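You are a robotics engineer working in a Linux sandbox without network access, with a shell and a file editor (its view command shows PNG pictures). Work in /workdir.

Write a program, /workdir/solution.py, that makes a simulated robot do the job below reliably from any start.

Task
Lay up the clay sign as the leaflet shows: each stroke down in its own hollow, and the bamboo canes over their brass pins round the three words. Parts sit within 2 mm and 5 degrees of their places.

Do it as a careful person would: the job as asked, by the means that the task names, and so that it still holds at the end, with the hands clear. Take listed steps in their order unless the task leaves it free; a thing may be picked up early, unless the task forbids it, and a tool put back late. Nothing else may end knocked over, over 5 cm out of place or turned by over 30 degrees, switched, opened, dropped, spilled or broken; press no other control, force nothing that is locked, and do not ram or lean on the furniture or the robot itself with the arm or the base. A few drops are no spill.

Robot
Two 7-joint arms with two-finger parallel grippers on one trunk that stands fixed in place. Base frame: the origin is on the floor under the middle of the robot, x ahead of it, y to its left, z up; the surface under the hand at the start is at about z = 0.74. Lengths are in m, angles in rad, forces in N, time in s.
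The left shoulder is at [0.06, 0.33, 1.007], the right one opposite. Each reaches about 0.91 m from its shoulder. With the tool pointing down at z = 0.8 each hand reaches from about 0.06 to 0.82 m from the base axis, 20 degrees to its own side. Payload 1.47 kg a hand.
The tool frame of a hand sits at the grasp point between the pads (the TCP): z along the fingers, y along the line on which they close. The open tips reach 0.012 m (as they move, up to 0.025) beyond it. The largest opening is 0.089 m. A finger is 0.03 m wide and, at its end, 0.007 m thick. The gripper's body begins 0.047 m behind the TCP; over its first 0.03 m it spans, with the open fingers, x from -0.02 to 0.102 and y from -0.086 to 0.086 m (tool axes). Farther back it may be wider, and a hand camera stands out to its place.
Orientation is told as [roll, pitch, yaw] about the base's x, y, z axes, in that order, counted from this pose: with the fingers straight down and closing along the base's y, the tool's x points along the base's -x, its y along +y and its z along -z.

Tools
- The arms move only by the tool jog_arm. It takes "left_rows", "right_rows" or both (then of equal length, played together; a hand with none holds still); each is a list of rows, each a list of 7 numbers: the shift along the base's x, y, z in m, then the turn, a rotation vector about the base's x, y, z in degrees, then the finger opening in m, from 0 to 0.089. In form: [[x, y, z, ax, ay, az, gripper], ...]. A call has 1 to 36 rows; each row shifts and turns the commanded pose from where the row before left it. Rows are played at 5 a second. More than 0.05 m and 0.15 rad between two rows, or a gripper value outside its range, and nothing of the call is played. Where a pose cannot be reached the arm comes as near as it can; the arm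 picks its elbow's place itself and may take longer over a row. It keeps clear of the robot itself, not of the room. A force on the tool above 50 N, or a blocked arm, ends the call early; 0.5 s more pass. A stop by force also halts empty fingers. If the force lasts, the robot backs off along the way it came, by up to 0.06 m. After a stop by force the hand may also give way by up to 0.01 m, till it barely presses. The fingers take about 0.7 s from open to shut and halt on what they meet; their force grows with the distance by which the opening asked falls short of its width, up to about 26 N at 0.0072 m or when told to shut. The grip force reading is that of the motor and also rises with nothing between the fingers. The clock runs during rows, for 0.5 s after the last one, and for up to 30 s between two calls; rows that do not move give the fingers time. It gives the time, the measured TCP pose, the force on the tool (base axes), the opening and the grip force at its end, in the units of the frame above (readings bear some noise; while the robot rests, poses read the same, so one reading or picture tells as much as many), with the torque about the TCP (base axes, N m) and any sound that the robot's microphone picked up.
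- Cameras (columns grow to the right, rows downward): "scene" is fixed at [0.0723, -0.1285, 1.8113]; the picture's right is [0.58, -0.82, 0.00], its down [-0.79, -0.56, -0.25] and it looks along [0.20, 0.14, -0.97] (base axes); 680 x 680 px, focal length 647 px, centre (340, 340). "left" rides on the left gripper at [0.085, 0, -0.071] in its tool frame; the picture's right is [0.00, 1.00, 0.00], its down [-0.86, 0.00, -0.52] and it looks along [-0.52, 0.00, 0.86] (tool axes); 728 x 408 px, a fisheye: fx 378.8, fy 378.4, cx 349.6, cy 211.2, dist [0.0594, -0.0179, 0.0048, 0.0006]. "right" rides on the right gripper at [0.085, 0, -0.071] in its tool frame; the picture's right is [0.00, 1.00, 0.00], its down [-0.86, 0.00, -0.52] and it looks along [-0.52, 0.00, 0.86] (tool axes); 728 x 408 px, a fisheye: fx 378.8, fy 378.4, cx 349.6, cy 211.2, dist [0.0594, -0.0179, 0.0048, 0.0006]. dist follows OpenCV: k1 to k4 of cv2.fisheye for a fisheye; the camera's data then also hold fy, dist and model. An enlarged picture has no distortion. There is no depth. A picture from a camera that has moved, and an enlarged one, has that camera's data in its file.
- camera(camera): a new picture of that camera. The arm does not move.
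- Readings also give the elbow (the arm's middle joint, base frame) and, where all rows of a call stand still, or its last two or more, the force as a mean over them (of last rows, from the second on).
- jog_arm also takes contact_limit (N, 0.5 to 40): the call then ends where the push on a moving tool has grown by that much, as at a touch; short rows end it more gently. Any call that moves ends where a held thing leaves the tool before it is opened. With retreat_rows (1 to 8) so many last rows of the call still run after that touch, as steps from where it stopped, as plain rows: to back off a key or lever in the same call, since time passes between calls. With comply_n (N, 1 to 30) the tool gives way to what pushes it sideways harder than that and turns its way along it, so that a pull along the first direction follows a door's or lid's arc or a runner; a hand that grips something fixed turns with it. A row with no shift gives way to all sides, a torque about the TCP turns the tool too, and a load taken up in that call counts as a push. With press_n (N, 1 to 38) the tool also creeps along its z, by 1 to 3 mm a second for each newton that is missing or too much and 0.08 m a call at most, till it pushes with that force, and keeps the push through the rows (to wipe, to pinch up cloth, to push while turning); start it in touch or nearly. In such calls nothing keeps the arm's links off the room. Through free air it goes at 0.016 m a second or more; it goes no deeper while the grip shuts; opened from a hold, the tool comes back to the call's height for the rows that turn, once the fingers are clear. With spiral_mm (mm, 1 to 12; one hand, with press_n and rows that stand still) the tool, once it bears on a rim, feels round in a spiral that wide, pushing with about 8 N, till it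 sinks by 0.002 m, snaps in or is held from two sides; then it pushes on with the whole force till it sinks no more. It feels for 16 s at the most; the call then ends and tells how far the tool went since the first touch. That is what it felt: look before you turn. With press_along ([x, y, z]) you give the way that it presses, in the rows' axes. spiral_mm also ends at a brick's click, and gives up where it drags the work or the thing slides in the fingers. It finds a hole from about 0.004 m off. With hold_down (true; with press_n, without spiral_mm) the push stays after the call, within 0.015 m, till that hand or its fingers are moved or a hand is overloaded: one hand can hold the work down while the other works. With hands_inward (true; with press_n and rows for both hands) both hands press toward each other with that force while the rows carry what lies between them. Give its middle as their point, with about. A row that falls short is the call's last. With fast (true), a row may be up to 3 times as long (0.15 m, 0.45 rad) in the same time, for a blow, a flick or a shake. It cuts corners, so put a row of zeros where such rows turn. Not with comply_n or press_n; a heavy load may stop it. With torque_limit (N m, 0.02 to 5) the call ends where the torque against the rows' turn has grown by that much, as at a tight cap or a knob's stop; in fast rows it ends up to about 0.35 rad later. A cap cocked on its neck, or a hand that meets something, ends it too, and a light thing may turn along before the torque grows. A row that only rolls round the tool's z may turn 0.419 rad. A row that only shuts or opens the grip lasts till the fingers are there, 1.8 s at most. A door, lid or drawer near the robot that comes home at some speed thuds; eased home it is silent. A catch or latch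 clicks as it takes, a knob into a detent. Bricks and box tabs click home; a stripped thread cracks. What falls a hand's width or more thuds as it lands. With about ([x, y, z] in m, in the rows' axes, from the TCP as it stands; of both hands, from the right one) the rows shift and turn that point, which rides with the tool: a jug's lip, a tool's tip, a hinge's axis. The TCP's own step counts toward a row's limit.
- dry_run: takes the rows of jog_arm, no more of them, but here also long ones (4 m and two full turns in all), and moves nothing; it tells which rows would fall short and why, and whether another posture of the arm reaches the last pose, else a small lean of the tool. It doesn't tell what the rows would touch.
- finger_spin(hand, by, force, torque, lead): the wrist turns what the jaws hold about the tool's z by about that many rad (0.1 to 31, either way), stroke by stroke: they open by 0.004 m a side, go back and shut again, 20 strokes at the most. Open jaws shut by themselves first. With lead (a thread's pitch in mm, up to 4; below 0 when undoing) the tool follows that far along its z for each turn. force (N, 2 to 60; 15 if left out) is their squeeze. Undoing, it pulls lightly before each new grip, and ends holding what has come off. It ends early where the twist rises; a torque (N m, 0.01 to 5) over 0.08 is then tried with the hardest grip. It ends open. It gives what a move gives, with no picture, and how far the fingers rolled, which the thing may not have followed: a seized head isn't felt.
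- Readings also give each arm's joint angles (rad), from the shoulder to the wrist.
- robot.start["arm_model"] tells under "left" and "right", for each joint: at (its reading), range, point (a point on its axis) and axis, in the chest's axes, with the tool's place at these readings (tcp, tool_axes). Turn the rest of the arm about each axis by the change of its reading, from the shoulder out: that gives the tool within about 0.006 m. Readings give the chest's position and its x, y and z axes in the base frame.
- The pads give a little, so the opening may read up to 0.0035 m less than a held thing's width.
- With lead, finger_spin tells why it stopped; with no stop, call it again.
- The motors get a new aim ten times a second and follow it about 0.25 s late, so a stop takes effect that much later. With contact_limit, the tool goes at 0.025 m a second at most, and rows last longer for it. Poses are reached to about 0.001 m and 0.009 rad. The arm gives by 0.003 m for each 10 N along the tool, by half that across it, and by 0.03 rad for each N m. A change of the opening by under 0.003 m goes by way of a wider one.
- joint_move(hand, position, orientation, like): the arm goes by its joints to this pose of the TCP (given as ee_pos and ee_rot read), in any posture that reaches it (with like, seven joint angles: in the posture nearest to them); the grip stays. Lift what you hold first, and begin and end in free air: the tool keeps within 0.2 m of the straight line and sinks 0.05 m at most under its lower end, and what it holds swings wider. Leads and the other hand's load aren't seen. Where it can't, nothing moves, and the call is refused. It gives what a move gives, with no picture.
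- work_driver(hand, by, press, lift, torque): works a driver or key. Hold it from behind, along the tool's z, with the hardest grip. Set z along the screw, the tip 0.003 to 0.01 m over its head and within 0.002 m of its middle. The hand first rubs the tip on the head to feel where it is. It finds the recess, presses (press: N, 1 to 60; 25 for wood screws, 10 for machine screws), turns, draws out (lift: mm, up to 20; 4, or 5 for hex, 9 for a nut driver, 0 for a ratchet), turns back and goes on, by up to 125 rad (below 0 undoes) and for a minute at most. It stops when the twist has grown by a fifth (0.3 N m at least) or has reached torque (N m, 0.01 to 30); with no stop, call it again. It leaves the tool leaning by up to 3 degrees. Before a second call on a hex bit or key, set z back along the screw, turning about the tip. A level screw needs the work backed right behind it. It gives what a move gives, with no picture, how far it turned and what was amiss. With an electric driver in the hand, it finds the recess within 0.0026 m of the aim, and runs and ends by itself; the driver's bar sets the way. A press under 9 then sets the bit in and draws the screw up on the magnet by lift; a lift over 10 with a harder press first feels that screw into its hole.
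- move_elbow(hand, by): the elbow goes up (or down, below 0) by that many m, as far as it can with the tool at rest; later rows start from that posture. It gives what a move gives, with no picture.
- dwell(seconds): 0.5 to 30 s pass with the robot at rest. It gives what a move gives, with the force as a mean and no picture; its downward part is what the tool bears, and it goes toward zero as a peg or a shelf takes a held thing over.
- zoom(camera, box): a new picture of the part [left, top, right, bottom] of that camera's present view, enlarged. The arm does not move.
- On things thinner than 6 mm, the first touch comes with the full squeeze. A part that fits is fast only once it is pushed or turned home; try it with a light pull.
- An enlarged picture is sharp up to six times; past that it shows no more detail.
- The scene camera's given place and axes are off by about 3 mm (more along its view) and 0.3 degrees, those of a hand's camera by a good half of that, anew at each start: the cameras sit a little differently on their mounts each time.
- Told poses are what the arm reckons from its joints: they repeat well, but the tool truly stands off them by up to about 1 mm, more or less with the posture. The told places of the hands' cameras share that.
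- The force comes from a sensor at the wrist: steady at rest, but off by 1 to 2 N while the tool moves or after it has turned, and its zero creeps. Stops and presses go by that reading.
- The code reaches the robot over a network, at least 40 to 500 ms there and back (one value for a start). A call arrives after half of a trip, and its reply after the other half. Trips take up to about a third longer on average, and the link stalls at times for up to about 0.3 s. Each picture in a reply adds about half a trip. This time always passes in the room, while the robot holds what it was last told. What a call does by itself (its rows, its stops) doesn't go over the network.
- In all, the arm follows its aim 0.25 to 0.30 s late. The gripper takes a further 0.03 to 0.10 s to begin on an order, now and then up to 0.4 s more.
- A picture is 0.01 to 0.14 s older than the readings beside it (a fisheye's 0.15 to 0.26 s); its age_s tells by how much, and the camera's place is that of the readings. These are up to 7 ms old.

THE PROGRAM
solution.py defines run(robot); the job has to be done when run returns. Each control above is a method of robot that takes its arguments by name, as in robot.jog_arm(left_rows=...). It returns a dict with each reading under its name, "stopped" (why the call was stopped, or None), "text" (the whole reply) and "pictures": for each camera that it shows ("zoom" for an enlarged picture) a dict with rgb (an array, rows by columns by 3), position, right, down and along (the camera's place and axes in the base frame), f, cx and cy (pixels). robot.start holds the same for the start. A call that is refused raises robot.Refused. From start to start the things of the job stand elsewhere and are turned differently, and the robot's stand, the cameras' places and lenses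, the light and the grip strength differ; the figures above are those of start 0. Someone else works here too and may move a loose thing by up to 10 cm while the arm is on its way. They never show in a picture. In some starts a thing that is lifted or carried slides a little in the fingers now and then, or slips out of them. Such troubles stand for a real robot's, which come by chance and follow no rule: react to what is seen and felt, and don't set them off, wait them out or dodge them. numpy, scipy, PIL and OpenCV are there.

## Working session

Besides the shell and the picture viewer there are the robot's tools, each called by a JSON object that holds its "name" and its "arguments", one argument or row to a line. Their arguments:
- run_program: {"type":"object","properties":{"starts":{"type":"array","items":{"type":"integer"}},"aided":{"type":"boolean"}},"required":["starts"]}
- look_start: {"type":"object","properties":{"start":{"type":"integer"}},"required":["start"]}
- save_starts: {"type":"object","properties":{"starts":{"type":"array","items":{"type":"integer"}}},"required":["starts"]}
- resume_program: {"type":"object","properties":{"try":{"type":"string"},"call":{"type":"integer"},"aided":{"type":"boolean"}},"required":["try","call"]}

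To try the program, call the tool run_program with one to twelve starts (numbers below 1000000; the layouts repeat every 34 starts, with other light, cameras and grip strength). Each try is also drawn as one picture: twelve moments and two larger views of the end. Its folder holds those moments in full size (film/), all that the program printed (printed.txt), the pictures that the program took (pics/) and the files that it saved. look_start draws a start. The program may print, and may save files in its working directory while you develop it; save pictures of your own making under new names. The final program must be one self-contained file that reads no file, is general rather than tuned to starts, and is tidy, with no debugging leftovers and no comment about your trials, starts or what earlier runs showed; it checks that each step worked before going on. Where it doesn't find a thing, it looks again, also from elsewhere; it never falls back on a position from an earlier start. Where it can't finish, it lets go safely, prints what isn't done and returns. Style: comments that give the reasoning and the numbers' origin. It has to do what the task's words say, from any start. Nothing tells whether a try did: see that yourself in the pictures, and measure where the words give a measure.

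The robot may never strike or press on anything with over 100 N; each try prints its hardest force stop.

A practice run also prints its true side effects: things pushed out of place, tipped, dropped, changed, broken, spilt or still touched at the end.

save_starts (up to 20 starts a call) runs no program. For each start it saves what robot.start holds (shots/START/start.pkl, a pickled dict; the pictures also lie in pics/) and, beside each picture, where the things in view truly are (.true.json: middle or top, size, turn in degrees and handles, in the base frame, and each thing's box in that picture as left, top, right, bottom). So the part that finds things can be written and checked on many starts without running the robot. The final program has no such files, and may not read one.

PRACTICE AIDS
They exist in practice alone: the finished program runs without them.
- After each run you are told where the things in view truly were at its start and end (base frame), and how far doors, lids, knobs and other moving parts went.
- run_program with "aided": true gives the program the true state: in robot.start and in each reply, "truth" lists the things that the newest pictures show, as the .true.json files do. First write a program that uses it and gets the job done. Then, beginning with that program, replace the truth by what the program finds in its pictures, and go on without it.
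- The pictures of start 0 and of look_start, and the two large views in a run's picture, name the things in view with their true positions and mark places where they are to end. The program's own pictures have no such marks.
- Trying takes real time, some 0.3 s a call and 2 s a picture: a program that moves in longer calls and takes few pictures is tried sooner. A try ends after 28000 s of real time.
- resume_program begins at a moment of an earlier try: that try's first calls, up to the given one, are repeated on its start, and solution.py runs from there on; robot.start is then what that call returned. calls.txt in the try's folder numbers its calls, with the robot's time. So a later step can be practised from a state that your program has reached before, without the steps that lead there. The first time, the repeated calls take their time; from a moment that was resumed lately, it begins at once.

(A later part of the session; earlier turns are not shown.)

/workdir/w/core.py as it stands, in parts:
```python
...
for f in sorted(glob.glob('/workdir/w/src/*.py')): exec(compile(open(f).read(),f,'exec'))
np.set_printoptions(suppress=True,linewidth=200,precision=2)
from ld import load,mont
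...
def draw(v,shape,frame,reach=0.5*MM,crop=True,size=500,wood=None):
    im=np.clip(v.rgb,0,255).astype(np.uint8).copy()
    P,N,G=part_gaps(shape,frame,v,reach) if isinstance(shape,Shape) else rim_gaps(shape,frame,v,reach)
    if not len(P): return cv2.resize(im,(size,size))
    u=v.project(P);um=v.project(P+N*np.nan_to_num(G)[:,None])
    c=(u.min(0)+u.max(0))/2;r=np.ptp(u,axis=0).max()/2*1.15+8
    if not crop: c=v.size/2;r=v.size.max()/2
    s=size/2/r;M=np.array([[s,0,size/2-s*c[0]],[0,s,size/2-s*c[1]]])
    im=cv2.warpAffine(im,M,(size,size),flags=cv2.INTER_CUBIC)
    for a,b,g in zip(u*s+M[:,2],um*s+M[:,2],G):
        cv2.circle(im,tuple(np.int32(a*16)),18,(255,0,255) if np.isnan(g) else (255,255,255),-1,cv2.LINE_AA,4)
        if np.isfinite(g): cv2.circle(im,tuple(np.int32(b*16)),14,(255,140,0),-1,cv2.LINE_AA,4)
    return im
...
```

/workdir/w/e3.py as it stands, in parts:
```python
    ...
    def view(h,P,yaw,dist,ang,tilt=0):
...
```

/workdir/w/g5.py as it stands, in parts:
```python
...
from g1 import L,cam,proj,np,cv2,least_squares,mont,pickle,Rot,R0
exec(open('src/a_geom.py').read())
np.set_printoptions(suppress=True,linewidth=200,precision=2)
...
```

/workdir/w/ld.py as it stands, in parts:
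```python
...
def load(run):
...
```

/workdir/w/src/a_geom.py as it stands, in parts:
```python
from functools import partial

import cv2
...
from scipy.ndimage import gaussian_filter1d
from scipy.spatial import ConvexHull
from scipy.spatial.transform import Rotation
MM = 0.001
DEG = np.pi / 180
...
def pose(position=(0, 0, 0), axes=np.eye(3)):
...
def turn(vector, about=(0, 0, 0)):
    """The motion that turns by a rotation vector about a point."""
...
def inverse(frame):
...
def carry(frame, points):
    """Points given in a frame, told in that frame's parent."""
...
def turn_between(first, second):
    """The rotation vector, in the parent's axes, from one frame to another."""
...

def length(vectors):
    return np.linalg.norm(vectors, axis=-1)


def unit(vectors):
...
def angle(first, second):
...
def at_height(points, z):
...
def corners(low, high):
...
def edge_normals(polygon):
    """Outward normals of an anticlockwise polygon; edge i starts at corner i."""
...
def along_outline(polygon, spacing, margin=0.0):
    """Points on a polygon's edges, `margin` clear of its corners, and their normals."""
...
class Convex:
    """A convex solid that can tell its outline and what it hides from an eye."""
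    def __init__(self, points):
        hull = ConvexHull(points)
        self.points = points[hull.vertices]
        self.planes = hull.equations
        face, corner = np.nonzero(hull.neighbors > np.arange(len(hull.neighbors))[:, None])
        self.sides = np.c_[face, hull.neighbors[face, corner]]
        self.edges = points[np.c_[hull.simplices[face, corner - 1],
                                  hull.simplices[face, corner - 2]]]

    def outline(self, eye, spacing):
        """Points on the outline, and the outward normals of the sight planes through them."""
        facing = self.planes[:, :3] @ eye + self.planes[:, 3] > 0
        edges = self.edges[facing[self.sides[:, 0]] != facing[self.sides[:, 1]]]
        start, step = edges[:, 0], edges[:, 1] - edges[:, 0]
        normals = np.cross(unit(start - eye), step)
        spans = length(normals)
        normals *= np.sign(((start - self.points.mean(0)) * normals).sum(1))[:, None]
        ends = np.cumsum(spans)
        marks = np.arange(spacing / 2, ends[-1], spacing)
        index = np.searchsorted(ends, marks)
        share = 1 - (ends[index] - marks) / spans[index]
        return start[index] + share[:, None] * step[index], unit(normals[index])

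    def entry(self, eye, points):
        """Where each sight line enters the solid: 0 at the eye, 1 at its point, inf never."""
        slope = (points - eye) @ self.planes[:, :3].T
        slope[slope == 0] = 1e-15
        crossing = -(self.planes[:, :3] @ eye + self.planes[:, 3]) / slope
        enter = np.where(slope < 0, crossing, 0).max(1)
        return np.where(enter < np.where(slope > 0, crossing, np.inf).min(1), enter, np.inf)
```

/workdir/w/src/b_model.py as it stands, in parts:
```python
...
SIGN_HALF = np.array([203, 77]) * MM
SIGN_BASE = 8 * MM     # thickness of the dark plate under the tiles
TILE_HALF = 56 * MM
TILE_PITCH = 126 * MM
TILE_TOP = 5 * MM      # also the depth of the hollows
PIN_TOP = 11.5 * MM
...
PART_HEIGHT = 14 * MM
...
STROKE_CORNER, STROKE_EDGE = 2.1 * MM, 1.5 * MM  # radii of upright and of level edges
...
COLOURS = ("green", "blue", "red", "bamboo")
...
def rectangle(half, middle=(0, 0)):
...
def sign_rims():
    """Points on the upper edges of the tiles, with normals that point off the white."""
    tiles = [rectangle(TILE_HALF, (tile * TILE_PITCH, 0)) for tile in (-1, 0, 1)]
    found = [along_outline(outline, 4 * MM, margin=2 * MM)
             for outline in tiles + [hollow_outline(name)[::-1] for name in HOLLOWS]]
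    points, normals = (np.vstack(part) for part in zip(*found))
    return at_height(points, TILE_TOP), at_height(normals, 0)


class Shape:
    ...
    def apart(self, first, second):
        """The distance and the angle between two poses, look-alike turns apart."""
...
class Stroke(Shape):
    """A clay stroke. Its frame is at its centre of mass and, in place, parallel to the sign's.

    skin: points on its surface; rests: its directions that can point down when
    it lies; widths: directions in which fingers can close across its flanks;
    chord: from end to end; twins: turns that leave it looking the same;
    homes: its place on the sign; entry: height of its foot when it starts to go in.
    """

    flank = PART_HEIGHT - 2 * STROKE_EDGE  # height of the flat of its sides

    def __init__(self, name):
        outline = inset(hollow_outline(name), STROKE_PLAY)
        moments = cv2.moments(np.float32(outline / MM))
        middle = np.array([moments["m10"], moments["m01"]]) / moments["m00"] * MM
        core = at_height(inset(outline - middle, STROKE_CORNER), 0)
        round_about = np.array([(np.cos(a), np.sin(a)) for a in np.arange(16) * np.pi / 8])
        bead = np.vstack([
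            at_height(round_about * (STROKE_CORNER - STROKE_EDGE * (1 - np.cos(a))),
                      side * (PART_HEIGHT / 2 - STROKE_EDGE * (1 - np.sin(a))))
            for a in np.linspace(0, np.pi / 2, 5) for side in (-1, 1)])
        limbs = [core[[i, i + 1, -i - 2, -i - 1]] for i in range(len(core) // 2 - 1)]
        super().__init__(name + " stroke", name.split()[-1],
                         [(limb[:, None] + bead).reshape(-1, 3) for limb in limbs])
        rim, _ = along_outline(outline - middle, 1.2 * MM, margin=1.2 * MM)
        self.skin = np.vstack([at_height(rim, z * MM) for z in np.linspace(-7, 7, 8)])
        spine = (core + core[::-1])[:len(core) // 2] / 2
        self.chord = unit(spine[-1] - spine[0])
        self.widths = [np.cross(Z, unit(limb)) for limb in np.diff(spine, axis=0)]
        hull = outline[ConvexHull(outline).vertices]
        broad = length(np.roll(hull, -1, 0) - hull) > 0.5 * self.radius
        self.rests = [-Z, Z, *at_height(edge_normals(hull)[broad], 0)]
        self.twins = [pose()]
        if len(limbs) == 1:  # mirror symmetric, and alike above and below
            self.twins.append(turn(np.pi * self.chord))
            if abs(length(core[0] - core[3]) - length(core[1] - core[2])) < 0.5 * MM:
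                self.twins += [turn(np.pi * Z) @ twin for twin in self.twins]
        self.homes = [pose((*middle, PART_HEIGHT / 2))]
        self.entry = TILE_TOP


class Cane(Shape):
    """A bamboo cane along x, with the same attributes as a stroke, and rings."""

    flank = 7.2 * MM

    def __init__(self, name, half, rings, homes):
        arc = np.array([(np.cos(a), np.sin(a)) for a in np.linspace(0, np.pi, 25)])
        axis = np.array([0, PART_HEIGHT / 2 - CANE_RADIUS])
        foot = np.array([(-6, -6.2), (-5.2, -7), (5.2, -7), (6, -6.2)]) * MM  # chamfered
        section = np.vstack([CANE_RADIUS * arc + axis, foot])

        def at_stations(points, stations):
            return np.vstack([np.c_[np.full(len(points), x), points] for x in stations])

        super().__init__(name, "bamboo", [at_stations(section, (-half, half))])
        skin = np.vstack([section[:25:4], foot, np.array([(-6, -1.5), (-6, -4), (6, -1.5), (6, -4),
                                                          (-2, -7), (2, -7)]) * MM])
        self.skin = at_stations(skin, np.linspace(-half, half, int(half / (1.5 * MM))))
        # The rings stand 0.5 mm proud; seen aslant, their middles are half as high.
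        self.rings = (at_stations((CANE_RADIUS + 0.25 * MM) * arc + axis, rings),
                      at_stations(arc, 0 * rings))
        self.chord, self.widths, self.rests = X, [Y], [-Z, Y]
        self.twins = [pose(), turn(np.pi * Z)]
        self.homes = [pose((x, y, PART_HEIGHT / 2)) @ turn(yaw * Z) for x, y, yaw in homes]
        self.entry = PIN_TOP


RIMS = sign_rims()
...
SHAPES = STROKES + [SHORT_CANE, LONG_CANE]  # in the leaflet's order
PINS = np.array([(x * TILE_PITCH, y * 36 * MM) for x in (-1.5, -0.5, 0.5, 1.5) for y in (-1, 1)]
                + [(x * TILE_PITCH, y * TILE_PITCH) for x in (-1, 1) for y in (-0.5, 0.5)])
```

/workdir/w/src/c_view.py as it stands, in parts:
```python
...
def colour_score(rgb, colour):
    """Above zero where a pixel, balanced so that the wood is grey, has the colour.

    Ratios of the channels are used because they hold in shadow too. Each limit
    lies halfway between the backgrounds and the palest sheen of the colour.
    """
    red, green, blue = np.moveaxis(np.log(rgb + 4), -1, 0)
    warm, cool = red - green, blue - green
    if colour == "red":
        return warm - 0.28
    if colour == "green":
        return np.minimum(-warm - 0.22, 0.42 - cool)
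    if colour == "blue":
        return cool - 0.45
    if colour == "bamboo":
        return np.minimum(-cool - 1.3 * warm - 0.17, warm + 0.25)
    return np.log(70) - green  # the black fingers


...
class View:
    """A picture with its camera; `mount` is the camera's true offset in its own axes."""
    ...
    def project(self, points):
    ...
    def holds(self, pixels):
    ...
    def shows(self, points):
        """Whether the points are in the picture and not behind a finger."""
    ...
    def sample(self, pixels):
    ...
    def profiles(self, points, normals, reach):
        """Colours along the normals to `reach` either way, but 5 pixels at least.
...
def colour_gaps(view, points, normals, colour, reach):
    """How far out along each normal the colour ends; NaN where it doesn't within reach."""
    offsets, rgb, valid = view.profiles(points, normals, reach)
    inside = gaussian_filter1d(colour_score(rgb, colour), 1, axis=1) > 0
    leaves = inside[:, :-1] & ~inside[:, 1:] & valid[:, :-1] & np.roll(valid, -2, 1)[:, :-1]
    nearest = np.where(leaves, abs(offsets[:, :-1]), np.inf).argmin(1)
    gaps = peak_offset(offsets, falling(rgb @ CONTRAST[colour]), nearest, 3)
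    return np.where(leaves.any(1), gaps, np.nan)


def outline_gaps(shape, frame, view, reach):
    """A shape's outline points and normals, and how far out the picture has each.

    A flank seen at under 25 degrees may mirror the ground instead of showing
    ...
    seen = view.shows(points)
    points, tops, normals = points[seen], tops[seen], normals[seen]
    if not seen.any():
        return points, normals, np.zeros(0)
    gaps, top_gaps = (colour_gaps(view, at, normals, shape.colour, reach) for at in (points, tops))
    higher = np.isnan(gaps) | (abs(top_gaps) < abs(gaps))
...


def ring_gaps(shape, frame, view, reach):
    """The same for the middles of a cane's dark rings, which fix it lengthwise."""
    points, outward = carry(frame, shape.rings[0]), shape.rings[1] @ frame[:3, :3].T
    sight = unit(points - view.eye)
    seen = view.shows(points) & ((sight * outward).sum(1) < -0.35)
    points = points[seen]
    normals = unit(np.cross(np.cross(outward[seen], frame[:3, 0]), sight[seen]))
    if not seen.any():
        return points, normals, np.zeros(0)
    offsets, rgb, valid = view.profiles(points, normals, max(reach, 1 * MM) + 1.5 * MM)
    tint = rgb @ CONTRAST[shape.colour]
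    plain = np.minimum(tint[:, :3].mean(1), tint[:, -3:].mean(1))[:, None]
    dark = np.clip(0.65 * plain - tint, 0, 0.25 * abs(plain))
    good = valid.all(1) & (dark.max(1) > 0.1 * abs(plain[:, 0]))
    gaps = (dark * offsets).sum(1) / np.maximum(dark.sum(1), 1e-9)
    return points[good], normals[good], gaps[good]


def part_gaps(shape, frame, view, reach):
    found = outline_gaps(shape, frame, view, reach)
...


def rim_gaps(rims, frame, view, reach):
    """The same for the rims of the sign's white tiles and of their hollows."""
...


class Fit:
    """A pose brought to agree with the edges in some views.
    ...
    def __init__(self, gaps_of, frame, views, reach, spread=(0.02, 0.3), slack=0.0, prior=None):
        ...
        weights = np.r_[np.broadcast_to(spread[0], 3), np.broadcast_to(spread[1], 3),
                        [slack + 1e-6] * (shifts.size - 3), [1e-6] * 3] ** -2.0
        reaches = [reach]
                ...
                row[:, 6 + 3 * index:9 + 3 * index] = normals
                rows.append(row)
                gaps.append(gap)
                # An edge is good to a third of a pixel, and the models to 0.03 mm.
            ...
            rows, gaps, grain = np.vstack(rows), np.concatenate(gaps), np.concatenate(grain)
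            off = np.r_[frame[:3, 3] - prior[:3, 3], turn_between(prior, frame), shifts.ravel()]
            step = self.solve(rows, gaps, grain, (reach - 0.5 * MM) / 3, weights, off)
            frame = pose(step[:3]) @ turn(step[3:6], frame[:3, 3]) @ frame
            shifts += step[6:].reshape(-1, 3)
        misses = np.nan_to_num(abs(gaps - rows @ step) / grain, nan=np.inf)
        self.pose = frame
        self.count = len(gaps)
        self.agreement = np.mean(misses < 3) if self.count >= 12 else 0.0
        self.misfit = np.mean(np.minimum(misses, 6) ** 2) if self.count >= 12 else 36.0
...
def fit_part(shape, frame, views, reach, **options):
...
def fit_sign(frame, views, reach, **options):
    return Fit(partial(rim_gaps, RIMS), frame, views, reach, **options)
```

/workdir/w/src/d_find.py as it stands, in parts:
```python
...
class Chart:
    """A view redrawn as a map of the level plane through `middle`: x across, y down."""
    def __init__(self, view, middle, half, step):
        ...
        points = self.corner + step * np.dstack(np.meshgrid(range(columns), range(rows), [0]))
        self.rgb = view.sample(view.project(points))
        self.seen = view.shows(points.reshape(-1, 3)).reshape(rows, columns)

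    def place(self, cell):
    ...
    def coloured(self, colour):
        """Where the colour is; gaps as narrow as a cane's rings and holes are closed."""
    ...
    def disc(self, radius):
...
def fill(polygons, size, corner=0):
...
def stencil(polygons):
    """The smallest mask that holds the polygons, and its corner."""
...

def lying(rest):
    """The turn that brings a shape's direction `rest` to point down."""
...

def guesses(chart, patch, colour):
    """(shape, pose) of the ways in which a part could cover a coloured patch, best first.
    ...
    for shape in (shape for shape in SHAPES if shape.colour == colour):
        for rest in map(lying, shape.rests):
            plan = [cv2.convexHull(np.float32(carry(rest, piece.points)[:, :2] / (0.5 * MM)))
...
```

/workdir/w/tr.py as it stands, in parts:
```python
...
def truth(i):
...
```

View /workdir/w/m.png

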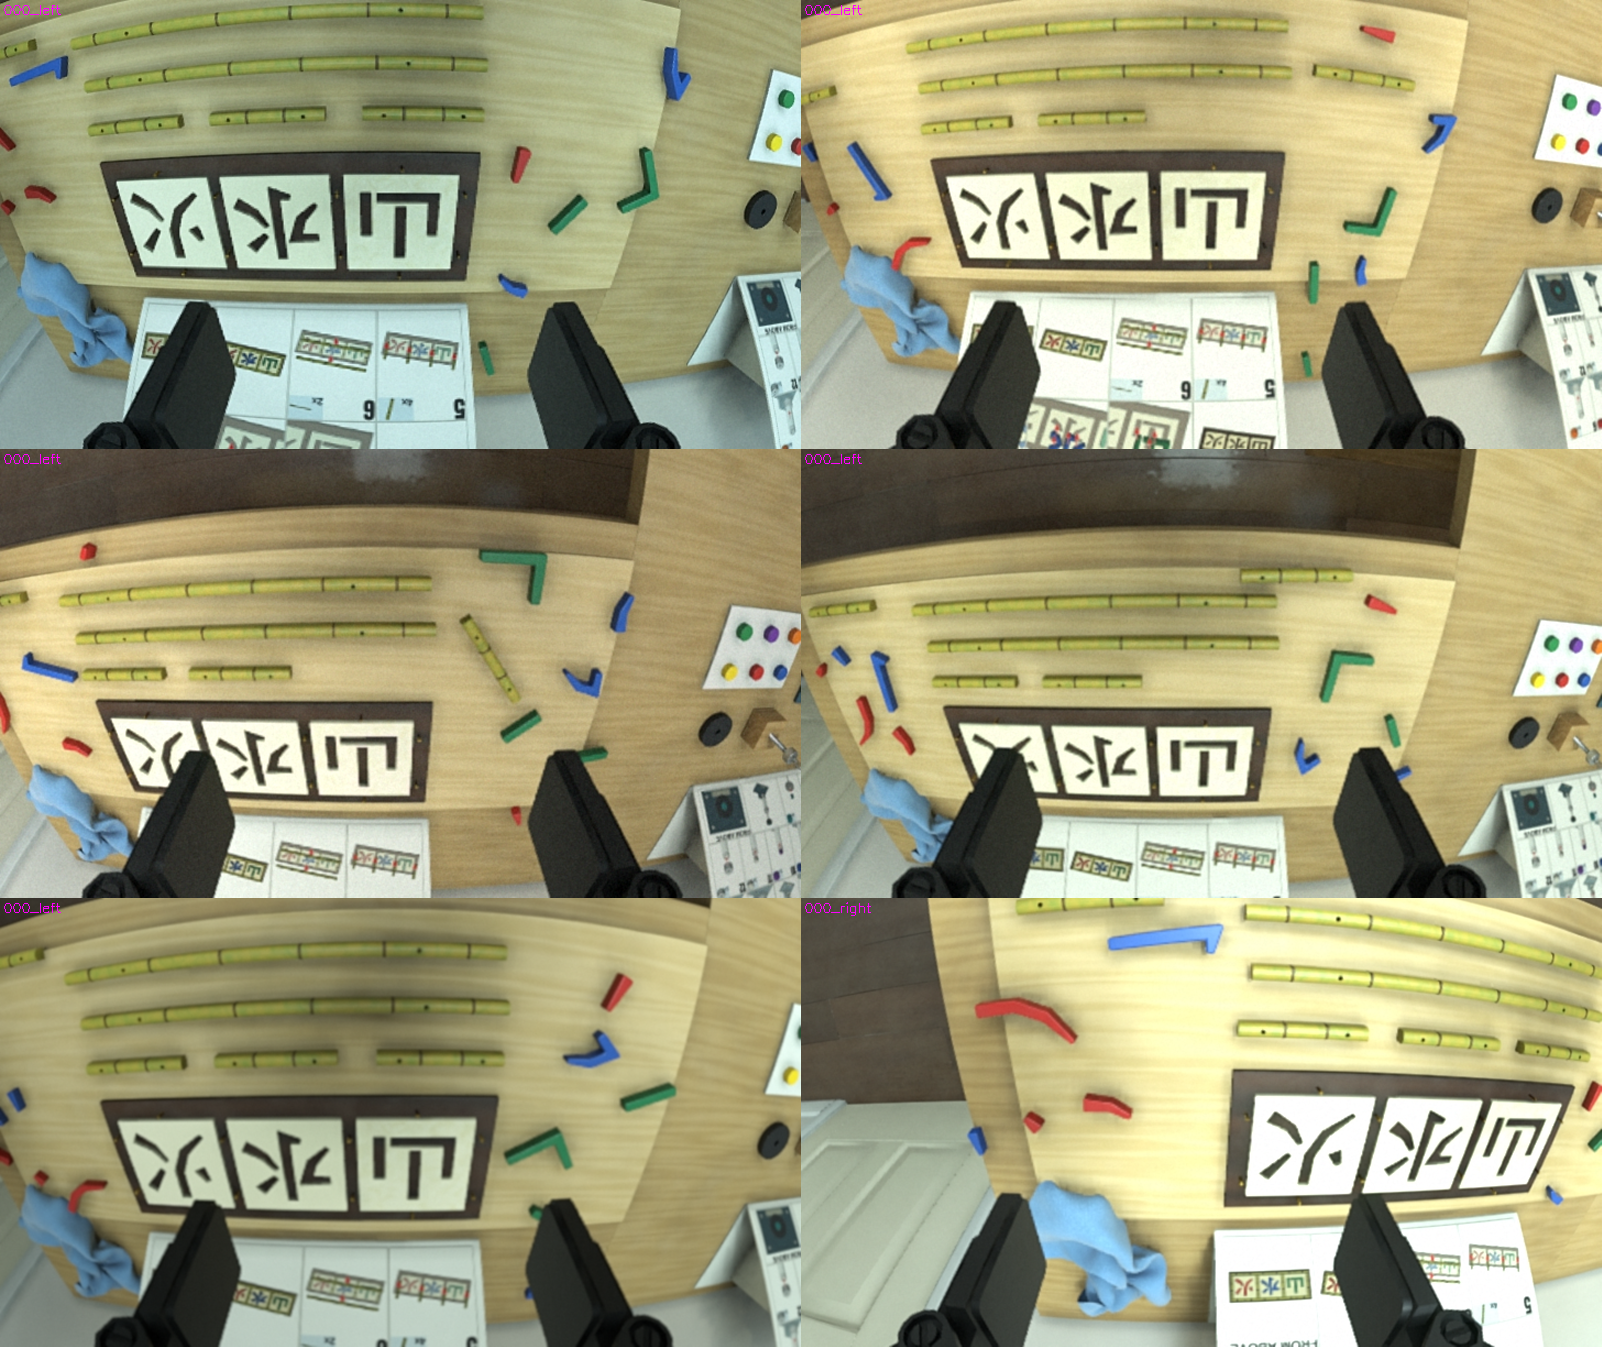

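```bash
cd /workdir; grep -n zoom runs/004_start15/calls.txt | sed -n '1,3p;36,46p' | cut -c1-200; python - <<'E'
import sys;sys.path.insert(0,'w')
from core import *
L=load('004_start15')
for i in (1,63,65,71,73,75):
    p=L[i]['pic'];v=View(p);f=View(L[i-1]['pic'])
    P=[v.eye+v.pose[:3,:3]@np.r_[(np.array(u)-v.centre)/v.focal,1] for u in [(0,364),(728,364),(364,0),(364,728)]]
    print(i,p['f'],p['cx'],p['cy'],f.project(np.array(P)).ravel().round(0),{k:p[k] for k in p if k not in('rgb','f','cx','cy')} if i==1 else '')
print(L[5]['read'].keys())
E
```

```text
4:4 4.9 s zoom
5:5 5.2 s zoom
6:6 5.3 s zoom
118:118 124.8 s zoom
121:121 127.8 s zoom
124:124 130.1 s zoom
127:127 132.7 s zoom
130:130 135.0 s zoom
133:133 137.7 s zoom
136:136 140.1 s zoom
139:139 142.2 s zoom
142:142 144.6 s zoom
145:145 147.0 s zoom
149:149 152.2 s zoom
1 945.7 899.4 488.7 [ 54. 170. 282. 162. 162.  40. 154. 298.] {'position': array([0.37, 0.11, 0.98]), 'right': array([0., 1., 0.]), 'down': array([ 0.85, -0.  ,  0.52]), 'along': array([ 0.52, -0.  , -0.85]), 'age_s': 0.208}
63 882.2 367.2 524.7 [200. 145. 496. 145. 348.   5. 348. 297.] 
65 902.7 358.4 293.7 [205. 239. 497. 239. 352.  91. 351. 382.] 
71 914.4 361.8 534.4 [207. 144. 494. 144. 350.   8. 350. 290.] 
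73 922.1 364.9 529.3 [206. 146. 491. 146. 349.  11. 349. 291.] 
75 917.5 361.0 536.2 [207. 143. 493. 143. 350.   8. 350. 289.] 
dict_keys(['stopped', 'time', 'left_ee_pos', 'left_ee_rot', 'left_ft_force', 'left_mean force', 'left_moment', 'left_gripper_width', 'left_grip_force', 'left_joint angles', 'left_elbow', 'right_ee_pos', 'right_ee_rot', 'right_ft_force', 'right_mean force', 'right_moment', 'right_gripper_width', 'right_grip_force', 'right_joint angles', 'right_elbow', "left joints allow a turn about the tool's z of", 'chest position', 'chest axes', 'truth'])
```

```bash
cd /workdir/w; python - <<'E'
s=open('src/a_geom.py').read()
s=s.replace('''        self.planes = hull.equations
''','''        self.faces = hull.equations
        self.planes = np.unique(self.faces.round(7), axis=0)
''').replace("facing = self.planes[:, :3] @ eye + self.planes[:, 3] > 0","facing = self.faces[:, :3] @ eye + self.faces[:, 3] > 0")
s=s.replace('''    def entry(self, eye, points):''','''    def clearance(self, points):
        """How far the nearest point is outside at the least; below zero, how deep inside."""
        return (points @ self.planes[:, :3].T + self.planes[:, 3]).max(1).min(initial=1.0)

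    def entry(self, eye, points):''')
open('src/a_geom.py','w').write(s)

s=open('src/b_model.py').read()
a=s.index("        # The rings stand 0.5 mm proud");b=s.index("        self.chord, self.widths, self.rests = X")
s=s[:a]+'''        self.rings, self.ring_normals = at_stations(section[2:24:2], rings), at_stations(
            arc[2:24:2], 0 * rings)
'''+s[b:]
open('src/b_model.py','w').write(s)

s=open('src/c_view.py').read()
a=s.index('def ring_gaps');b=s.index('def part_gaps')
s=s[:a]+'''def ring_gaps(shape, frame, view, reach):
    """The same for the edges of a cane's dark rings, which fix it lengthwise.

    A ring is 2 mm wide and stands 0.5 mm proud, so it hides its far foot.
    """
    eye = carry(inverse(frame), view.eye)
    middles, outward = np.tile(shape.rings, (2, 1)), np.tile(shape.ring_normals, (2, 1))
    inward = np.repeat([X, -X], len(shape.rings), axis=0)
    sight = unit(middles - eye)
    points = middles - MM * inward + 0.5 * MM * outward * (sight[:, :1] * inward[:, :1] < 0)
    normals = unit(np.cross(np.cross(inward, outward), sight)) @ frame[:3, :3].T
    points = carry(frame, points)
    seen = view.shows(points) & ((sight * outward).sum(1) < -0.35)
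    return points[seen], normals[seen], colour_gaps(view, points[seen], normals[seen],
                                                    shape.colour, reach)


'''+s[b:]
s=s.replace('''    offsets, rgb, valid = view.profiles(points, normals, reach)
    inside =''','''    if not len(points):
        return np.zeros(0)
    offsets, rgb, valid = view.profiles(points, normals, reach)
    inside =''')
s=s.replace('''    points, tops, normals = points[seen], tops[seen], normals[seen]
    if not seen.any():
        return points, normals, np.zeros(0)
''','''    points, tops, normals = points[seen], tops[seen], normals[seen]
''')
s=s.replace('''[1e-6] * 3] ** -2.0''','''[1e-6] * 3, 0.1 * MM] ** -2.0''')
s=s.replace('''                rows.append(row)
''','''                row[:, -1] = 1  # all edges may seem a little too far out or in
                rows.append(row)
''').replace("shifts.ravel()]","shifts.ravel(), 0]").replace("step[6:].reshape","step[6:-1].reshape")
s=s.replace("        self.pose = frame\n        self.count","        self.pose = frame\n        self.swell = step[-1]  # DEV\n        self.count")
open('src/c_view.py','w').write(s)

s=open('src/d_find.py').read()
s=s.replace('''        self.rgb = view.sample(view.project(points))
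        self.seen = view.shows(points.reshape(-1, 3)).reshape(rows, columns)
''','''        pixels, sparse = view.project(points), points[::4, ::4]
        self.rgb = view.sample(pixels)
        seen = np.float32(view.shows(sparse.reshape(-1, 3)).reshape(sparse.shape[:2]))
        self.seen = view.holds(pixels) & (cv2.resize(seen, (columns, rows)) > 0.99)
''')
s+='''

def wood_colour(chart):
    """The colour of the bench, which is the warmer half of what a hand's camera has in view."""
    rgb = chart.rgb[chart.seen & (chart.rgb[..., 1] > 60) & (chart.rgb.max(2) < 250)]
    order = np.argsort(rgb[:, 0] / (rgb[:, 2] + 1))
    wood = np.median(rgb[order[len(order) // 2:]], axis=0)
    return wood / wood[1]


def search_sign(view, middle):
    """The sign's pose if it is in the view, by its three bright squares in a dark frame."""
    chart = Chart(view, middle, 0.6, 4 * MM)
    bright = np.log(chart.rgb[..., 2] + 10)
    bright = np.float32(chart.seen * (bright - np.median(bright[chart.seen])))
    outlines = [rectangle(SIGN_HALF)] + [rectangle(TILE_HALF, (x * TILE_PITCH, 0))
                                         for x in (-1, 0, 1)]
    found = []
    for yaw in np.arange(0, 180, 3) * DEG:
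        polygons = [carry(turn(yaw * Z), at_height(outline, 0))[:, None, :2] / chart.step
                    for outline in outlines]
        plate, corner = stencil(polygons)
        tiles = fill(polygons[1:], plate.shape, corner)
        pattern = np.float32(tiles / tiles.sum() - (plate - tiles) / (plate - tiles).sum())
        _, score, _, cell = cv2.minMaxLoc(cv2.matchTemplate(bright, pattern, cv2.TM_CCORR))
        found.append((score, pose(chart.place(cell - corner) - TILE_TOP * Z) @ turn(yaw * Z)))
    guess = max(found, key=lambda candidate: candidate[0])[1]
    fits = [fit_sign(guess @ turn(yaw * Z), [view], 6 * MM, spread=(0.02, (0.005, 0.005, 0.1)))
            for yaw in (0, np.pi)]
    best = min(fits, key=lambda fit: fit.misfit)
    search_sign.fits = fits  # DEV
    return best.pose if best.agreement > 0.75 and best.count > 0.4 * len(RIMS[0]) else None
'''
open('src/d_find.py','w').write(s)
E
python t1.py | cut -c1-90 | awk 'NR<8 || /cane/ || NR>44'
cat > t3.py <<'E'
from core import *
from tr import *
import time
for i in list(range(36))+[68,69]:
    d=pickle.load(open(f'../shots/{i}/start.pkl','rb'));s=np.array(truth(i)[0]['centre']);o=f'{i} '
    for h in('left','right'):
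        t=time.time();p=d['pictures'][h];v=View(p)
        w=wood_colour(Chart(v,np.array([0.5,0.1,0.755]),0.4,4*MM));v=View(p,wood=w)
        T=search_sign(v,np.array([0.5,0.1,0.755]));f=sorted(search_sign.fits,key=lambda f:f.misfit)
        o+=f'| {w} {None if T is None else ((T[:3,3]-s)*1000).round(1)} {f[0].agreement:.2f} {f[1].agreement:.2f} {f[0].count/len(RIMS[0]):.2f} {time.time()-t:.1f}s'
    print(o)
E
python t3.py
```

```text
39 long straight gree 0 long green  1.00 0.96 t1 | 1 short green 0.82 0.79 t178 | 2 angled
41 long straight gree 0 long green  0.99 0.95 t179 | 1 long green  0.87 0.94 t110 | 2 shor
43 angled green strok 0 angled gree 0.98 0.88 t1
45 angled green strok 0 angled gree 0.87 0.91 t0
47 short straight gre 0 short green 1.00 0.94 t0 | 1 long green  0.92 0.94 t0 | 4 angled g
49 short straight gre 0 short green 0.94 0.94 t2 | 1 long green  0.83 0.88 t3 | 3 angled g
51 angled blue stroke 0 angled blue 0.95 0.90 t1
63 short bamboo cane  0 short cane 0.97 0.98 t1 | 2 short cane 0.55 0.80 t87 | 1 short can
65 short bamboo cane  0 short cane 0.94 0.92 t0 | 1 short cane 0.91 0.91 t102 | 2 short ca
67 short bamboo cane  0 short cane 0.96 0.93 t1 | 2 short cane 0.55 0.79 t83 | 1 short can
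69 short bamboo cane  0 short cane 0.96 0.97 t0 | 1 short cane 0.92 0.97 t103 | 2 short ca
101 short bamboo cane  0 short cane 0.96 0.98 t0 | 2 short cane 0.55 0.80 t84 | 1 short ca
103 short bamboo cane  0 short cane 0.93 0.99 t0 | 1 short cane 0.92 0.94 t102 | 2 short c
105 short bamboo cane  0 short cane 0.83 0.96 t1 | 1 short cane 0.54 0.80 t80 | 2 short ca
107 short bamboo cane  0 short cane 0.88 0.98 t1 | 1 short cane 0.85 0.96 t72 | 2 short ca
33 cane               0 short cane 0.96 0.93 t0 | 2 short cane 0.55 0.78 t85 | 1 short can
35 cane               1 short cane 0.90 0.89 t77 | 2 short cane 0.94 0.86 t2 | 0 short can
37 cane               0 short cane 0.92 0.92 t1 | 1 short cane 0.89 0.89 t93 | 2 short can
39 cane               0 short cane 0.87 0.91 t0 | 2 short cane 0.50 0.77 t91 | 1 short can
44 caneside           2 short cane 0.76 0.72 t93 | 1 short cane 0.75 0.72 t92 | 0 short ca
46 caneside           1 short cane 0.91 0.98 t88 | 0 short cane 0.77 0.96 t98 | 2 short ca
48 caneside           1 short cane 0.77 0.94 t89 | 0 short cane 0.72 0.94 t9 | 2 short can
0.9622002249898107 [0.79 0.83 0.87 0.89 0.91] 1.707258202039156
0 | [1.   1.   0.74] [-0.6  1.2 -3.4] 1.00 0.46 1.00 0.2s| [1.13 1.   0.66] [-1.7  0.7 -3.1] 1.00 0.48 0.93 0.2s
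1 | [1.03 1.   0.71] [-2.4 -3.1  0.6] 1.00 0.48 0.99 0.2s| [1.06 1.   0.71] [-0.3 -1.7 -1.9] 1.00 0.44 0.94 0.2s
2 | [1.   1.   0.73] [-2.4 -0.  -1.9] 1.00 0.46 1.00 0.2s| [1.12 1.   0.67] [-2.  -2.3 -2.6] 1.00 0.46 0.99 0.2s
3 | [1.05 1.   0.74] [ 2.3  0.8 -3.8] 1.00 0.46 1.00 0.2s| [1.06 1.   0.71] [ 0.2 -0.4  1.3] 1.00 0.47 0.97 0.2s
4 | [1.18 1.   0.65] [-0.2 -1.5  0.1] 1.00 0.45 1.00 0.2s| [1.01 1.   0.69] [-3.1 -0.5 -2.4] 1.00 0.48 1.00 0.2s
5 | [1.08 1.   0.7 ] [-0.6  0.6 -4.3] 1.00 0.46 1.00 0.2s| [1.08 1.   0.69] [-0.1 -1.5 -2.7] 0.99 0.47 1.00 0.2s
6 | [1.02 1.   0.7 ] [ 0.4 -2.8 -3.1] 1.00 0.46 1.00 0.3s| [1.05 1.   0.68] [-2.6 -1.3  0.2] 1.00 0.46 1.00 0.3s
7 | [1.01 1.   0.72] [-3.9 -0.3 -1.9] 1.00 0.44 0.90 0.3s| [0.96 1.   0.73] [-0.9 -0.4 -0.2] 1.00 0.46 0.97 0.3s
8 | [1.1  1.   0.67] [ 0.5 -0.5 -1.3] 1.00 0.47 1.00 0.3s| [1.04 1.   0.69] [-1.2 -1.1 -1. ] 1.00 0.46 0.99 0.3s
9 | [1.09 1.   0.65] [ 0.2 -1.6 -0.5] 0.99 0.47 0.99 0.3s| [1.09 1.   0.66] [ 2.9 -0.1 -1.4] 0.82 0.39 0.91 0.3s
10 | [1.03 1.   0.7 ] [ 1.2  0.3 -7.3] 1.00 0.46 0.96 0.3s| [1.04 1.   0.74] [ 3.3  0.  -2.5] 1.00 0.45 0.96 0.3s
11 | [1.1  1.   0.65] [-0.2 -1.7 -2.7] 1.00 0.47 1.00 0.3s| [1.14 1.   0.64] [-4.5 -1.2 -4.9] 1.00 0.47 0.92 0.2s
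12 | [0.97 1.   0.73] [ 0.3 -0.9 -1.5] 1.00 0.47 0.97 0.2s| [1.06 1.   0.68] [-0.3  1.2 -3. ] 0.99 0.47 0.99 0.2s
13 | [1.07 1.   0.73] [-1.8  0.3 -1.7] 1.00 0.47 1.00 0.2s| [1.05 1.   0.75] [-0.8 -0.5 -0.1] 1.00 0.45 0.94 0.2s
14 | [1.12 1.   0.68] [-1.3 -2.  -1.1] 0.94 0.43 0.97 0.2s| [1.04 1.   0.7 ] [-3.9  0.6 -1.2] 0.89 0.47 0.91 0.2s
15 | [1.03 1.   0.7 ] [-3.3 -1.6 -3.7] 1.00 0.46 0.98 0.2s| [1.04 1.   0.68] [-2.5 -0.3 -0.6] 1.00 0.46 1.00 0.2s
16 | [1.03 1.   0.68] [-1.  -2.1 -2.3] 1.00 0.47 0.98 0.2s| [1.05 1.   0.68] [-0.8  0.5 -1.6] 1.00 0.45 0.92 0.2s
17 | [1.06 1.   0.76] [-2.4 -0.3 -2.9] 0.99 0.45 1.00 0.2s| [1.02 1.   0.75] [-1.7 -0.7 -1.9] 1.00 0.47 0.99 0.2s
18 | [1.02 1.   0.72] [ 1.  -2.3 -0.5] 1.00 0.46 1.00 0.2s| [1.03 1.   0.72] [-0.7 -3.3 -2. ] 1.00 0.47 1.00 0.2s
19 | [1.06 1.   0.73] [-1.1 -2.6 -2.9] 1.00 0.46 0.98 0.2s| [1.05 1.   0.74] [ 2.5  0.9 -4.5] 1.00 0.46 0.97 0.2s
20 | [1.07 1.   0.71] [ 0.2 -1.1 -5. ] 1.00 0.45 0.98 0.2s| [1.04 1.   0.74] [-1.3  1.3  2.3] 1.00 0.46 0.99 0.2s
21 | [1.04 1.   0.72] [-2.2 -0.3 -4.2] 1.00 0.45 1.00 0.2s| [1.05 1.   0.78] [ 4.5 -1.9 -1.8] 1.00 0.47 0.95 0.2s
22 | [1.08 1.   0.68] [ 4.1 -1.2 -5.3] 1.00 0.46 1.00 0.2s| [1.03 1.   0.7 ] [ 0.1  0.7 -1.7] 0.99 0.47 0.96 0.2s
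23 | [1.04 1.   0.69] [ 1.2 -1.5 -4. ] 0.98 0.44 1.00 0.2s| [1.08 1.   0.68] [-0.5 -4.7 -5.3] 1.00 0.47 1.00 0.2s
24 | [1.09 1.   0.67] [-1.6  1.4 -5.5] 1.00 0.47 0.99 0.2s| [1.01 1.   0.7 ] [ 0.1  0.1 -3.1] 1.00 0.47 0.95 0.2s
25 | [1.   1.   0.72] [ 3.8  0.3 -8.3] 0.99 0.45 1.00 0.2s| [1.06 1.   0.67] [-3.4 -0.7 -2.2] 0.99 0.47 0.99 0.2s
26 | [1.06 1.   0.72] [ 1.  0. -4.] 1.00 0.46 1.00 0.2s| [1.06 1.   0.72] [-3.3 -1.4 -2.7] 1.00 0.47 0.96 0.2s
27 | [1.07 1.   0.67] [ 0.7  1.7 -2. ] 0.89 0.47 0.98 0.2s| [1.08 1.   0.65] [-1.8  1.1 -0.1] 0.91 0.44 0.95 0.2s
28 | [1.01 1.   0.7 ] [ 0.9 -0.8 -0. ] 0.99 0.47 1.00 0.2s| [0.98 1.   0.73] [-3.3 -1.3 -1.4] 1.00 0.47 0.97 0.2s
29 | [1.06 1.   0.71] [ 3.3 -1.6 -3.8] 1.00 0.47 1.00 0.2s| [1.04 1.   0.69] [ 1.6 -0.7 -3.7] 1.00 0.46 0.98 0.2s
30 | [1.02 1.   0.71] [-2.2 -2.3 -3.9] 0.95 0.43 0.97 0.2s| [1.05 1.   0.68] [-0.3 -2.4 -0.1] 0.99 0.47 0.99 0.2s
31 | [1.07 1.   0.67] [-4.   0.4 -6.8] 0.99 0.47 1.00 0.2s| [1.01 1.   0.68] [-1.6  0.8  1.1] 1.00 0.46 0.96 0.2s
32 | [1.04 1.   0.72] [ 3.  -2.3 -1.4] 0.99 0.45 0.99 0.2s| [1.02 1.   0.72] [-4.4 -2.1 -0.3] 1.00 0.47 0.98 0.2s
33 | [1.04 1.   0.72] [ 0.9  0.6 -2.5] 1.00 0.47 0.99 0.2s| [1.03 1.   0.72] [-0.   2.1  1.4] 1.00 0.47 1.00 0.2s
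34 | [1.03 1.   0.7 ] [ 1.6 -0.9 -2.5] 1.00 0.45 0.98 0.2s| [1.04 1.   0.71] [-0.6 -0.5 -2.8] 1.00 0.46 0.92 0.2s
35 | [1.05 1.   0.65] [-2.3 -1.1 -2.2] 1.00 0.45 0.87 0.2s| [1.09 1.   0.66] [-2.  -0.  -2.4] 1.00 0.46 1.00 0.2s
68 | [1.07 1.   0.68] [ 0.8 -2.3 -5.3] 1.00 0.45 1.00 0.2s| [0.92 1.   0.73] [-0.8 -0.7 -3.1] 1.00 0.47 0.84 0.2s
69 | [1.08 1.   0.68] [-3.5 -0.8 -2.2] 1.00 0.47 1.00 0.2s| [1.04 1.   0.71] [ 1.  -1.1 -0.4] 1.00 0.46 1.00 0.2s
```

```bash
cd /workdir/w; python - <<'E'
s=open('src/b_model.py').read()
s=s.replace('''        self.widths = [np.cross(Z, unit(limb)) for limb in np.diff(spine, axis=0)]
''','')
s=s.replace('''        self.twins = [pose()]
''','''        self.normals = [Z]
        for normal in at_height(np.vstack([edge_normals(outline), edge_normals(hull)]), 0):
            if abs(np.array(self.normals) @ normal).max() < np.cos(1.5 * DEG):
                self.normals.append(normal)
        self.twins = [pose()]
''')
s=s.replace("self.chord, self.widths, self.rests = X, [Y], [-Z, Y]","self.chord, self.normals, self.rests = X, [Y, Z], [-Z, Y, -Y]")
s=s.replace("widths: directions in which fingers can close across its flanks;","normals: those of the faces that a finger could lie against;")
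s=s.replace('''    flank = PART_HEIGHT - 2 * STROKE_EDGE  # height of the flat of its sides
''','''    flank = PART_HEIGHT - 2 * STROKE_EDGE  # height of the flat of its sides
    entry = TILE_TOP
    bare = TILE_TOP + 0.5 * MM  # left free under the fingertips, so that it can go right in
''').replace("        self.entry = TILE_TOP\n","").replace("        self.entry = PIN_TOP\n","")
s=s.replace('''    flank = 7.2 * MM
''','''    flank = 7.2 * MM
    entry = PIN_TOP
    bare = 3.5 * MM  # the pads must reach the flat of its sides; it slides down the last 1.5 mm
''')
open('src/b_model.py','w').write(s)
s=open('src/a_geom.py').read()
s=s.replace("from functools import partial\n","from collections import namedtuple\nfrom functools import partial\nfrom itertools import product\n")
s=s.replace('''def length(vectors):''','''def aligning(first, second):
    """The rotation vector of the least turn that takes one direction to another."""
    axis = np.cross(first, second)
    return angle(first, second) * (unit(axis) if axis.any() else X)


def length(vectors):''')
open('src/a_geom.py','w').write(s)
s=open('src/d_find.py').read()
a=s.index('def lying');b=s.index('def guesses')
s=s[:a]+s[b:]
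s=s.replace("for rest in map(lying, shape.rests):","for rest in (turn(aligning(rest, -Z)) for rest in shape.rests):")
open('src/d_find.py','w').write(s)
E
cat > src/e_arm.py <<'E'

# ---------------------------------------------------------------------------
# The arms
# ---------------------------------------------------------------------------

DOWNWARD = pose(axes=np.diag([-1, 1, -1]))
# From the arm model: joint 6 is this far behind and beside the TCP, and gets
# this far from the shoulder (0.649 m, less a margin).
WRIST_BEHIND, WRIST_BESIDE, WRIST_REACH = 0.247, 0.076, 0.641
FINGER_HALF, FINGER_THICK = 15.7 * MM, 7.25 * MM
PAD_INSET = 1.1 * MM  # from a finger's edges to its rubber
WIDEST = 0.089


class Hitch(Exception):
    """A step did not go as planned; the job lets go, looks again and tries anew."""


def tip_reach(opening):
    """How far the fingertips stand beyond the TCP; they swing forward as they close."""
    return np.interp(opening / MM, (25, 40, 60, 75, 89), (24.7, 23.7, 20.5, 16.8, 12)) * MM


def hand_boxes(opening):
    """Boxes (low and high corner, tool frame) round a hand, measured by the other's camera."""
    gap, tip, half, thick = np.array([opening / 2, tip_reach(opening), FINGER_HALF,
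                                      FINGER_THICK]) / MM
    finger = np.array([((-half, gap, -15), (half, gap + thick, tip)),
                       ((-7, gap, -15), (7, gap + 13.5, tip - 9)),  # its back
                       ((-14, gap, -30), (14, gap + 35, -15)),      # its links
                       ((-14, 0, -47), (14, gap + 50, -30))])
    body = [((-25, -52, -140), (25, 52, -47)),
            ((-57, -45, -260), (45, 45, -80)),   # plug and wrist
            ((25, -15, -100), (110, 15, -65))]   # camera
    return np.vstack([finger, np.sort(finger * (1, -1, 1), axis=1), body]) * MM


def hand_points(opening):
    """Points along the edges of those boxes."""
    lattice = np.array([at for at in product(np.linspace(0, 1, 9), repeat=3)
                        if np.isin(at, (0, 1)).sum() >= 2])
    return np.vstack([low + lattice * (high - low) for low, high in hand_boxes(opening)])


def hand_clearance(tool, opening, points):
    """The distance from a hand to the nearest of some points; below zero if one is inside."""
    low, high = hand_boxes(opening).swapaxes(0, 1)
    local = carry(inverse(tool), points)[:, None]
    beyond = np.maximum(low - local, local - high)
    return (length(np.maximum(beyond, 0)) + np.minimum(beyond.max(2), 0)).min(initial=1.0)


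class Arm:
    """One arm with its gripper and camera. `readings` is shared with the other arm."""

    def __init__(self, robot, side, readings):
        self.robot, self.side, self.readings = robot, side, readings
        self.outward = 1 if side == "left" else -1
        self.shoulder = readings["chest position"] + np.dot(
            readings["arm_model"][side]["point"][0], readings["chest axes"])
        self.opening = min(self.width, WIDEST)
        self.load = None  # the part in the fingers, posed in the tool frame
        self.mount, self.wood = np.zeros(3), np.ones(3)
        self.lens = View(readings["pictures"][side])
        self.lens.pose = inverse(self.tool) @ self.lens.pose

    @property
    def tool(self):
        axes = Rotation.from_euler("xyz", self.readings[self.side + "_ee_rot"]).as_matrix()
        return pose(self.readings[self.side + "_ee_pos"], axes) @ DOWNWARD

    @property
    def width(self):
        return self.readings[self.side + "_gripper_width"]

    def unspun(self, tool):
        """The tool rolled so that its camera faces the elbow: both ends of joint 7's range."""
        to_elbow = self.shoulder + 0.25 * Z - carry(tool, -WRIST_BEHIND * Z)
        x, y, _ = to_elbow @ tool[:3, :3]
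        return tool @ turn(np.arctan2(y, x) * Z)

    def spin(self, tool):
        """The tool's roll from there, between none and a full turn."""
        return turn_between(self.unspun(tool), tool) @ tool[:3, 2] % (2 * np.pi)

    def reaches(self, tool):
        """Within reach, off the arm's own column and out of the parked other arm's way."""
        wrist = carry(self.unspun(tool), (WRIST_BESIDE, 0, -WRIST_BEHIND))
        outermost = carry(tool, [(0, 0, 0), (0.09, 0, -0.08)])
        return (length(wrist - self.shoulder) < WRIST_REACH
                and length((outermost - self.shoulder)[:, :2]).min() > 0.15
                and self.outward * tool[1, 3] > -0.22
                and abs(self.spin(tool) - np.pi) < 165 * DEG)

    def effort(self, start, end):
        """A cost for the way between two poses and for ending near joint 7's limit."""
        return (0.3 * length(end[:3, 3] - start[:3, 3])
                + 0.1 * abs(self.spin(end) - self.spin(start))
                + max(abs(self.spin(end) - np.pi) - 135 * DEG, 0))

    def rows(self, start, end, step):
        """Rows along the straight line, rolling the way round that joint 7 allows."""
        shift = end[:3, 3] - start[:3, 3]
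        swing = turn_between(self.unspun(start), self.unspun(end))
        roll = self.spin(end) - self.spin(start)
        count = int(max(length(shift) / step, length(swing + roll * start[:3, 2]) / 0.14)) + 1
        way = [turn(share * swing) @ start @ turn(share * roll * Z)
               for share in np.linspace(0, 1, count + 1)]
        return [np.r_[shift / count, turn_between(*pair) / DEG] for pair in zip(way, way[1:])]

    def play(self, rows, **options):
        """Plays the rows; returns why they were stopped, if they were."""
        rows = [np.r_[row, self.opening].tolist() for row in rows]
        for first in range(0, len(rows), 36):
            batch = {self.side + "_rows": rows[first:first + 36]}
            self.readings.update(self.robot.jog_arm(**batch, **options))
            if self.readings["stopped"]:
                log("stopped", self.side, self.readings["stopped"][:70], self.readings[self.side + "_ft_force"])  # DEV
                return self.readings["stopped"]
        return None

    def move(self, *targets, step=0.04, rest=2):
        """Through free air. The arm lags and creeps, so it rests for some rows at the end."""
        legs = zip((self.tool, *targets), targets)
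        rows = [row for start, end in legs for row in self.rows(start, end, step)]
        stopped = self.play(rows + [np.zeros(6)] * rest)
        if stopped or length(self.tool[:3, 3] - targets[-1][:3, 3]) > 6 * MM:
            log(show(self.tool), show(targets[-1]), self.readings["text"][-400:])  # DEV
            raise Hitch(stopped or f"the {self.side} arm fell short")

    def feel(self, target, step, force=4):
        """Goes on till something is touched. Returns how far short of the target that was."""
        self.play(self.rows(self.tool, target, step), contact_limit=force)
        return (target[:3, 3] - self.tool[:3, 3]) @ target[:3, 2]

    def grip(self, opening):
        self.opening = min(opening, WIDEST)
        self.play([np.zeros(6)] * 2)

    def view(self, picture):
        view = View(picture, self.mount, self.wood)
        view.screens = self.screens()
        return view

    def screens(self):
        return [(self.tool, Convex(corners(*box))) for box in hand_boxes(self.width)[:-2]]

    def picture(self):
        return self.view(self.robot.camera(camera=self.side)["pictures"][self.side])

    def zoom(self, points, margin):
        """An enlarged picture of the points and of `margin` round them."""
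        local = carry(inverse(self.tool), points)
        pixels = np.clip(self.lens.project(local), 0, self.lens.size)
        border = margin * self.lens.focal[0] / length(local - self.lens.eye).min()
        half = np.maximum(np.ptp(pixels, axis=0) / 2 + border, 60)  # sixfold at the most
        middle = (pixels.min(0) + pixels.max(0)) / 2
        box = np.clip([middle - half, middle + half], 0, self.lens.size).ravel().tolist()
        return self.view(self.robot.zoom(camera=self.side, box=box)["pictures"]["zoom"])

    def calibrate(self):
        """Finds how the camera sits on its mount from the edges of the hand's own fingers.

        At 40 mm opening their outline lies 15 mm before the tool's axis and ends 22 mm out.
        """
        self.grip(40 * MM)
        side = self.width / 2 + FINGER_THICK
        edges = [((15 * MM, way * side, z * MM), -way * Y) for way in (-1, 1) for z in range(18)]
        edges += [((15 * MM, way * (side - y * MM), 22 * MM), -Z)
                  for way in (-1, 1) for y in np.linspace(1.5, 5, 8)]
        edges = [np.array(column) for column in zip(*edges)]
        view = self.zoom(carry(self.tool, edges[0]), 8 * MM)
        view.screens = []
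        fit = Fit(partial(finger_gaps, edges), self.tool, [view], 4 * MM, spread=(2 * MM, 1e-4))
        if fit.agreement > 0.6:
            self.mount = self.mount - (fit.pose - self.tool)[:3, 3] @ view.pose[:3, :3]
        log("mount", self.side, self.mount / MM, fit.agreement, fit.misfit, fit.swell / MM, self.width)  # DEV
        return fit.agreement > 0.6
E
python - <<'E'
s=open('/workdir/w/src/c_view.py').read()
a=s.index('def rim_gaps');b=s.index('    if not seen.any():',a)
s=s[:a]+'''def sighted(edges, frame, view):
    """Those points of some edges (points, outward normals, tangents) that a view shows."""
    points = carry(frame, edges[0])
    seen = view.shows(points)
    outward, along = (vectors[seen] @ frame[:3, :3].T for vectors in edges[1:])
    normals = unit(np.cross(along, points[seen] - view.eye))
    return points[seen], normals * np.sign((normals * outward).sum(1))[:, None]


def finger_gaps(edges, frame, view, reach):
    """The same for edges of the black fingers."""
    points, normals = sighted(edges, frame, view)
    return points, normals, colour_gaps(view, points, normals, "black", reach)


def rim_gaps(frame, view, reach):
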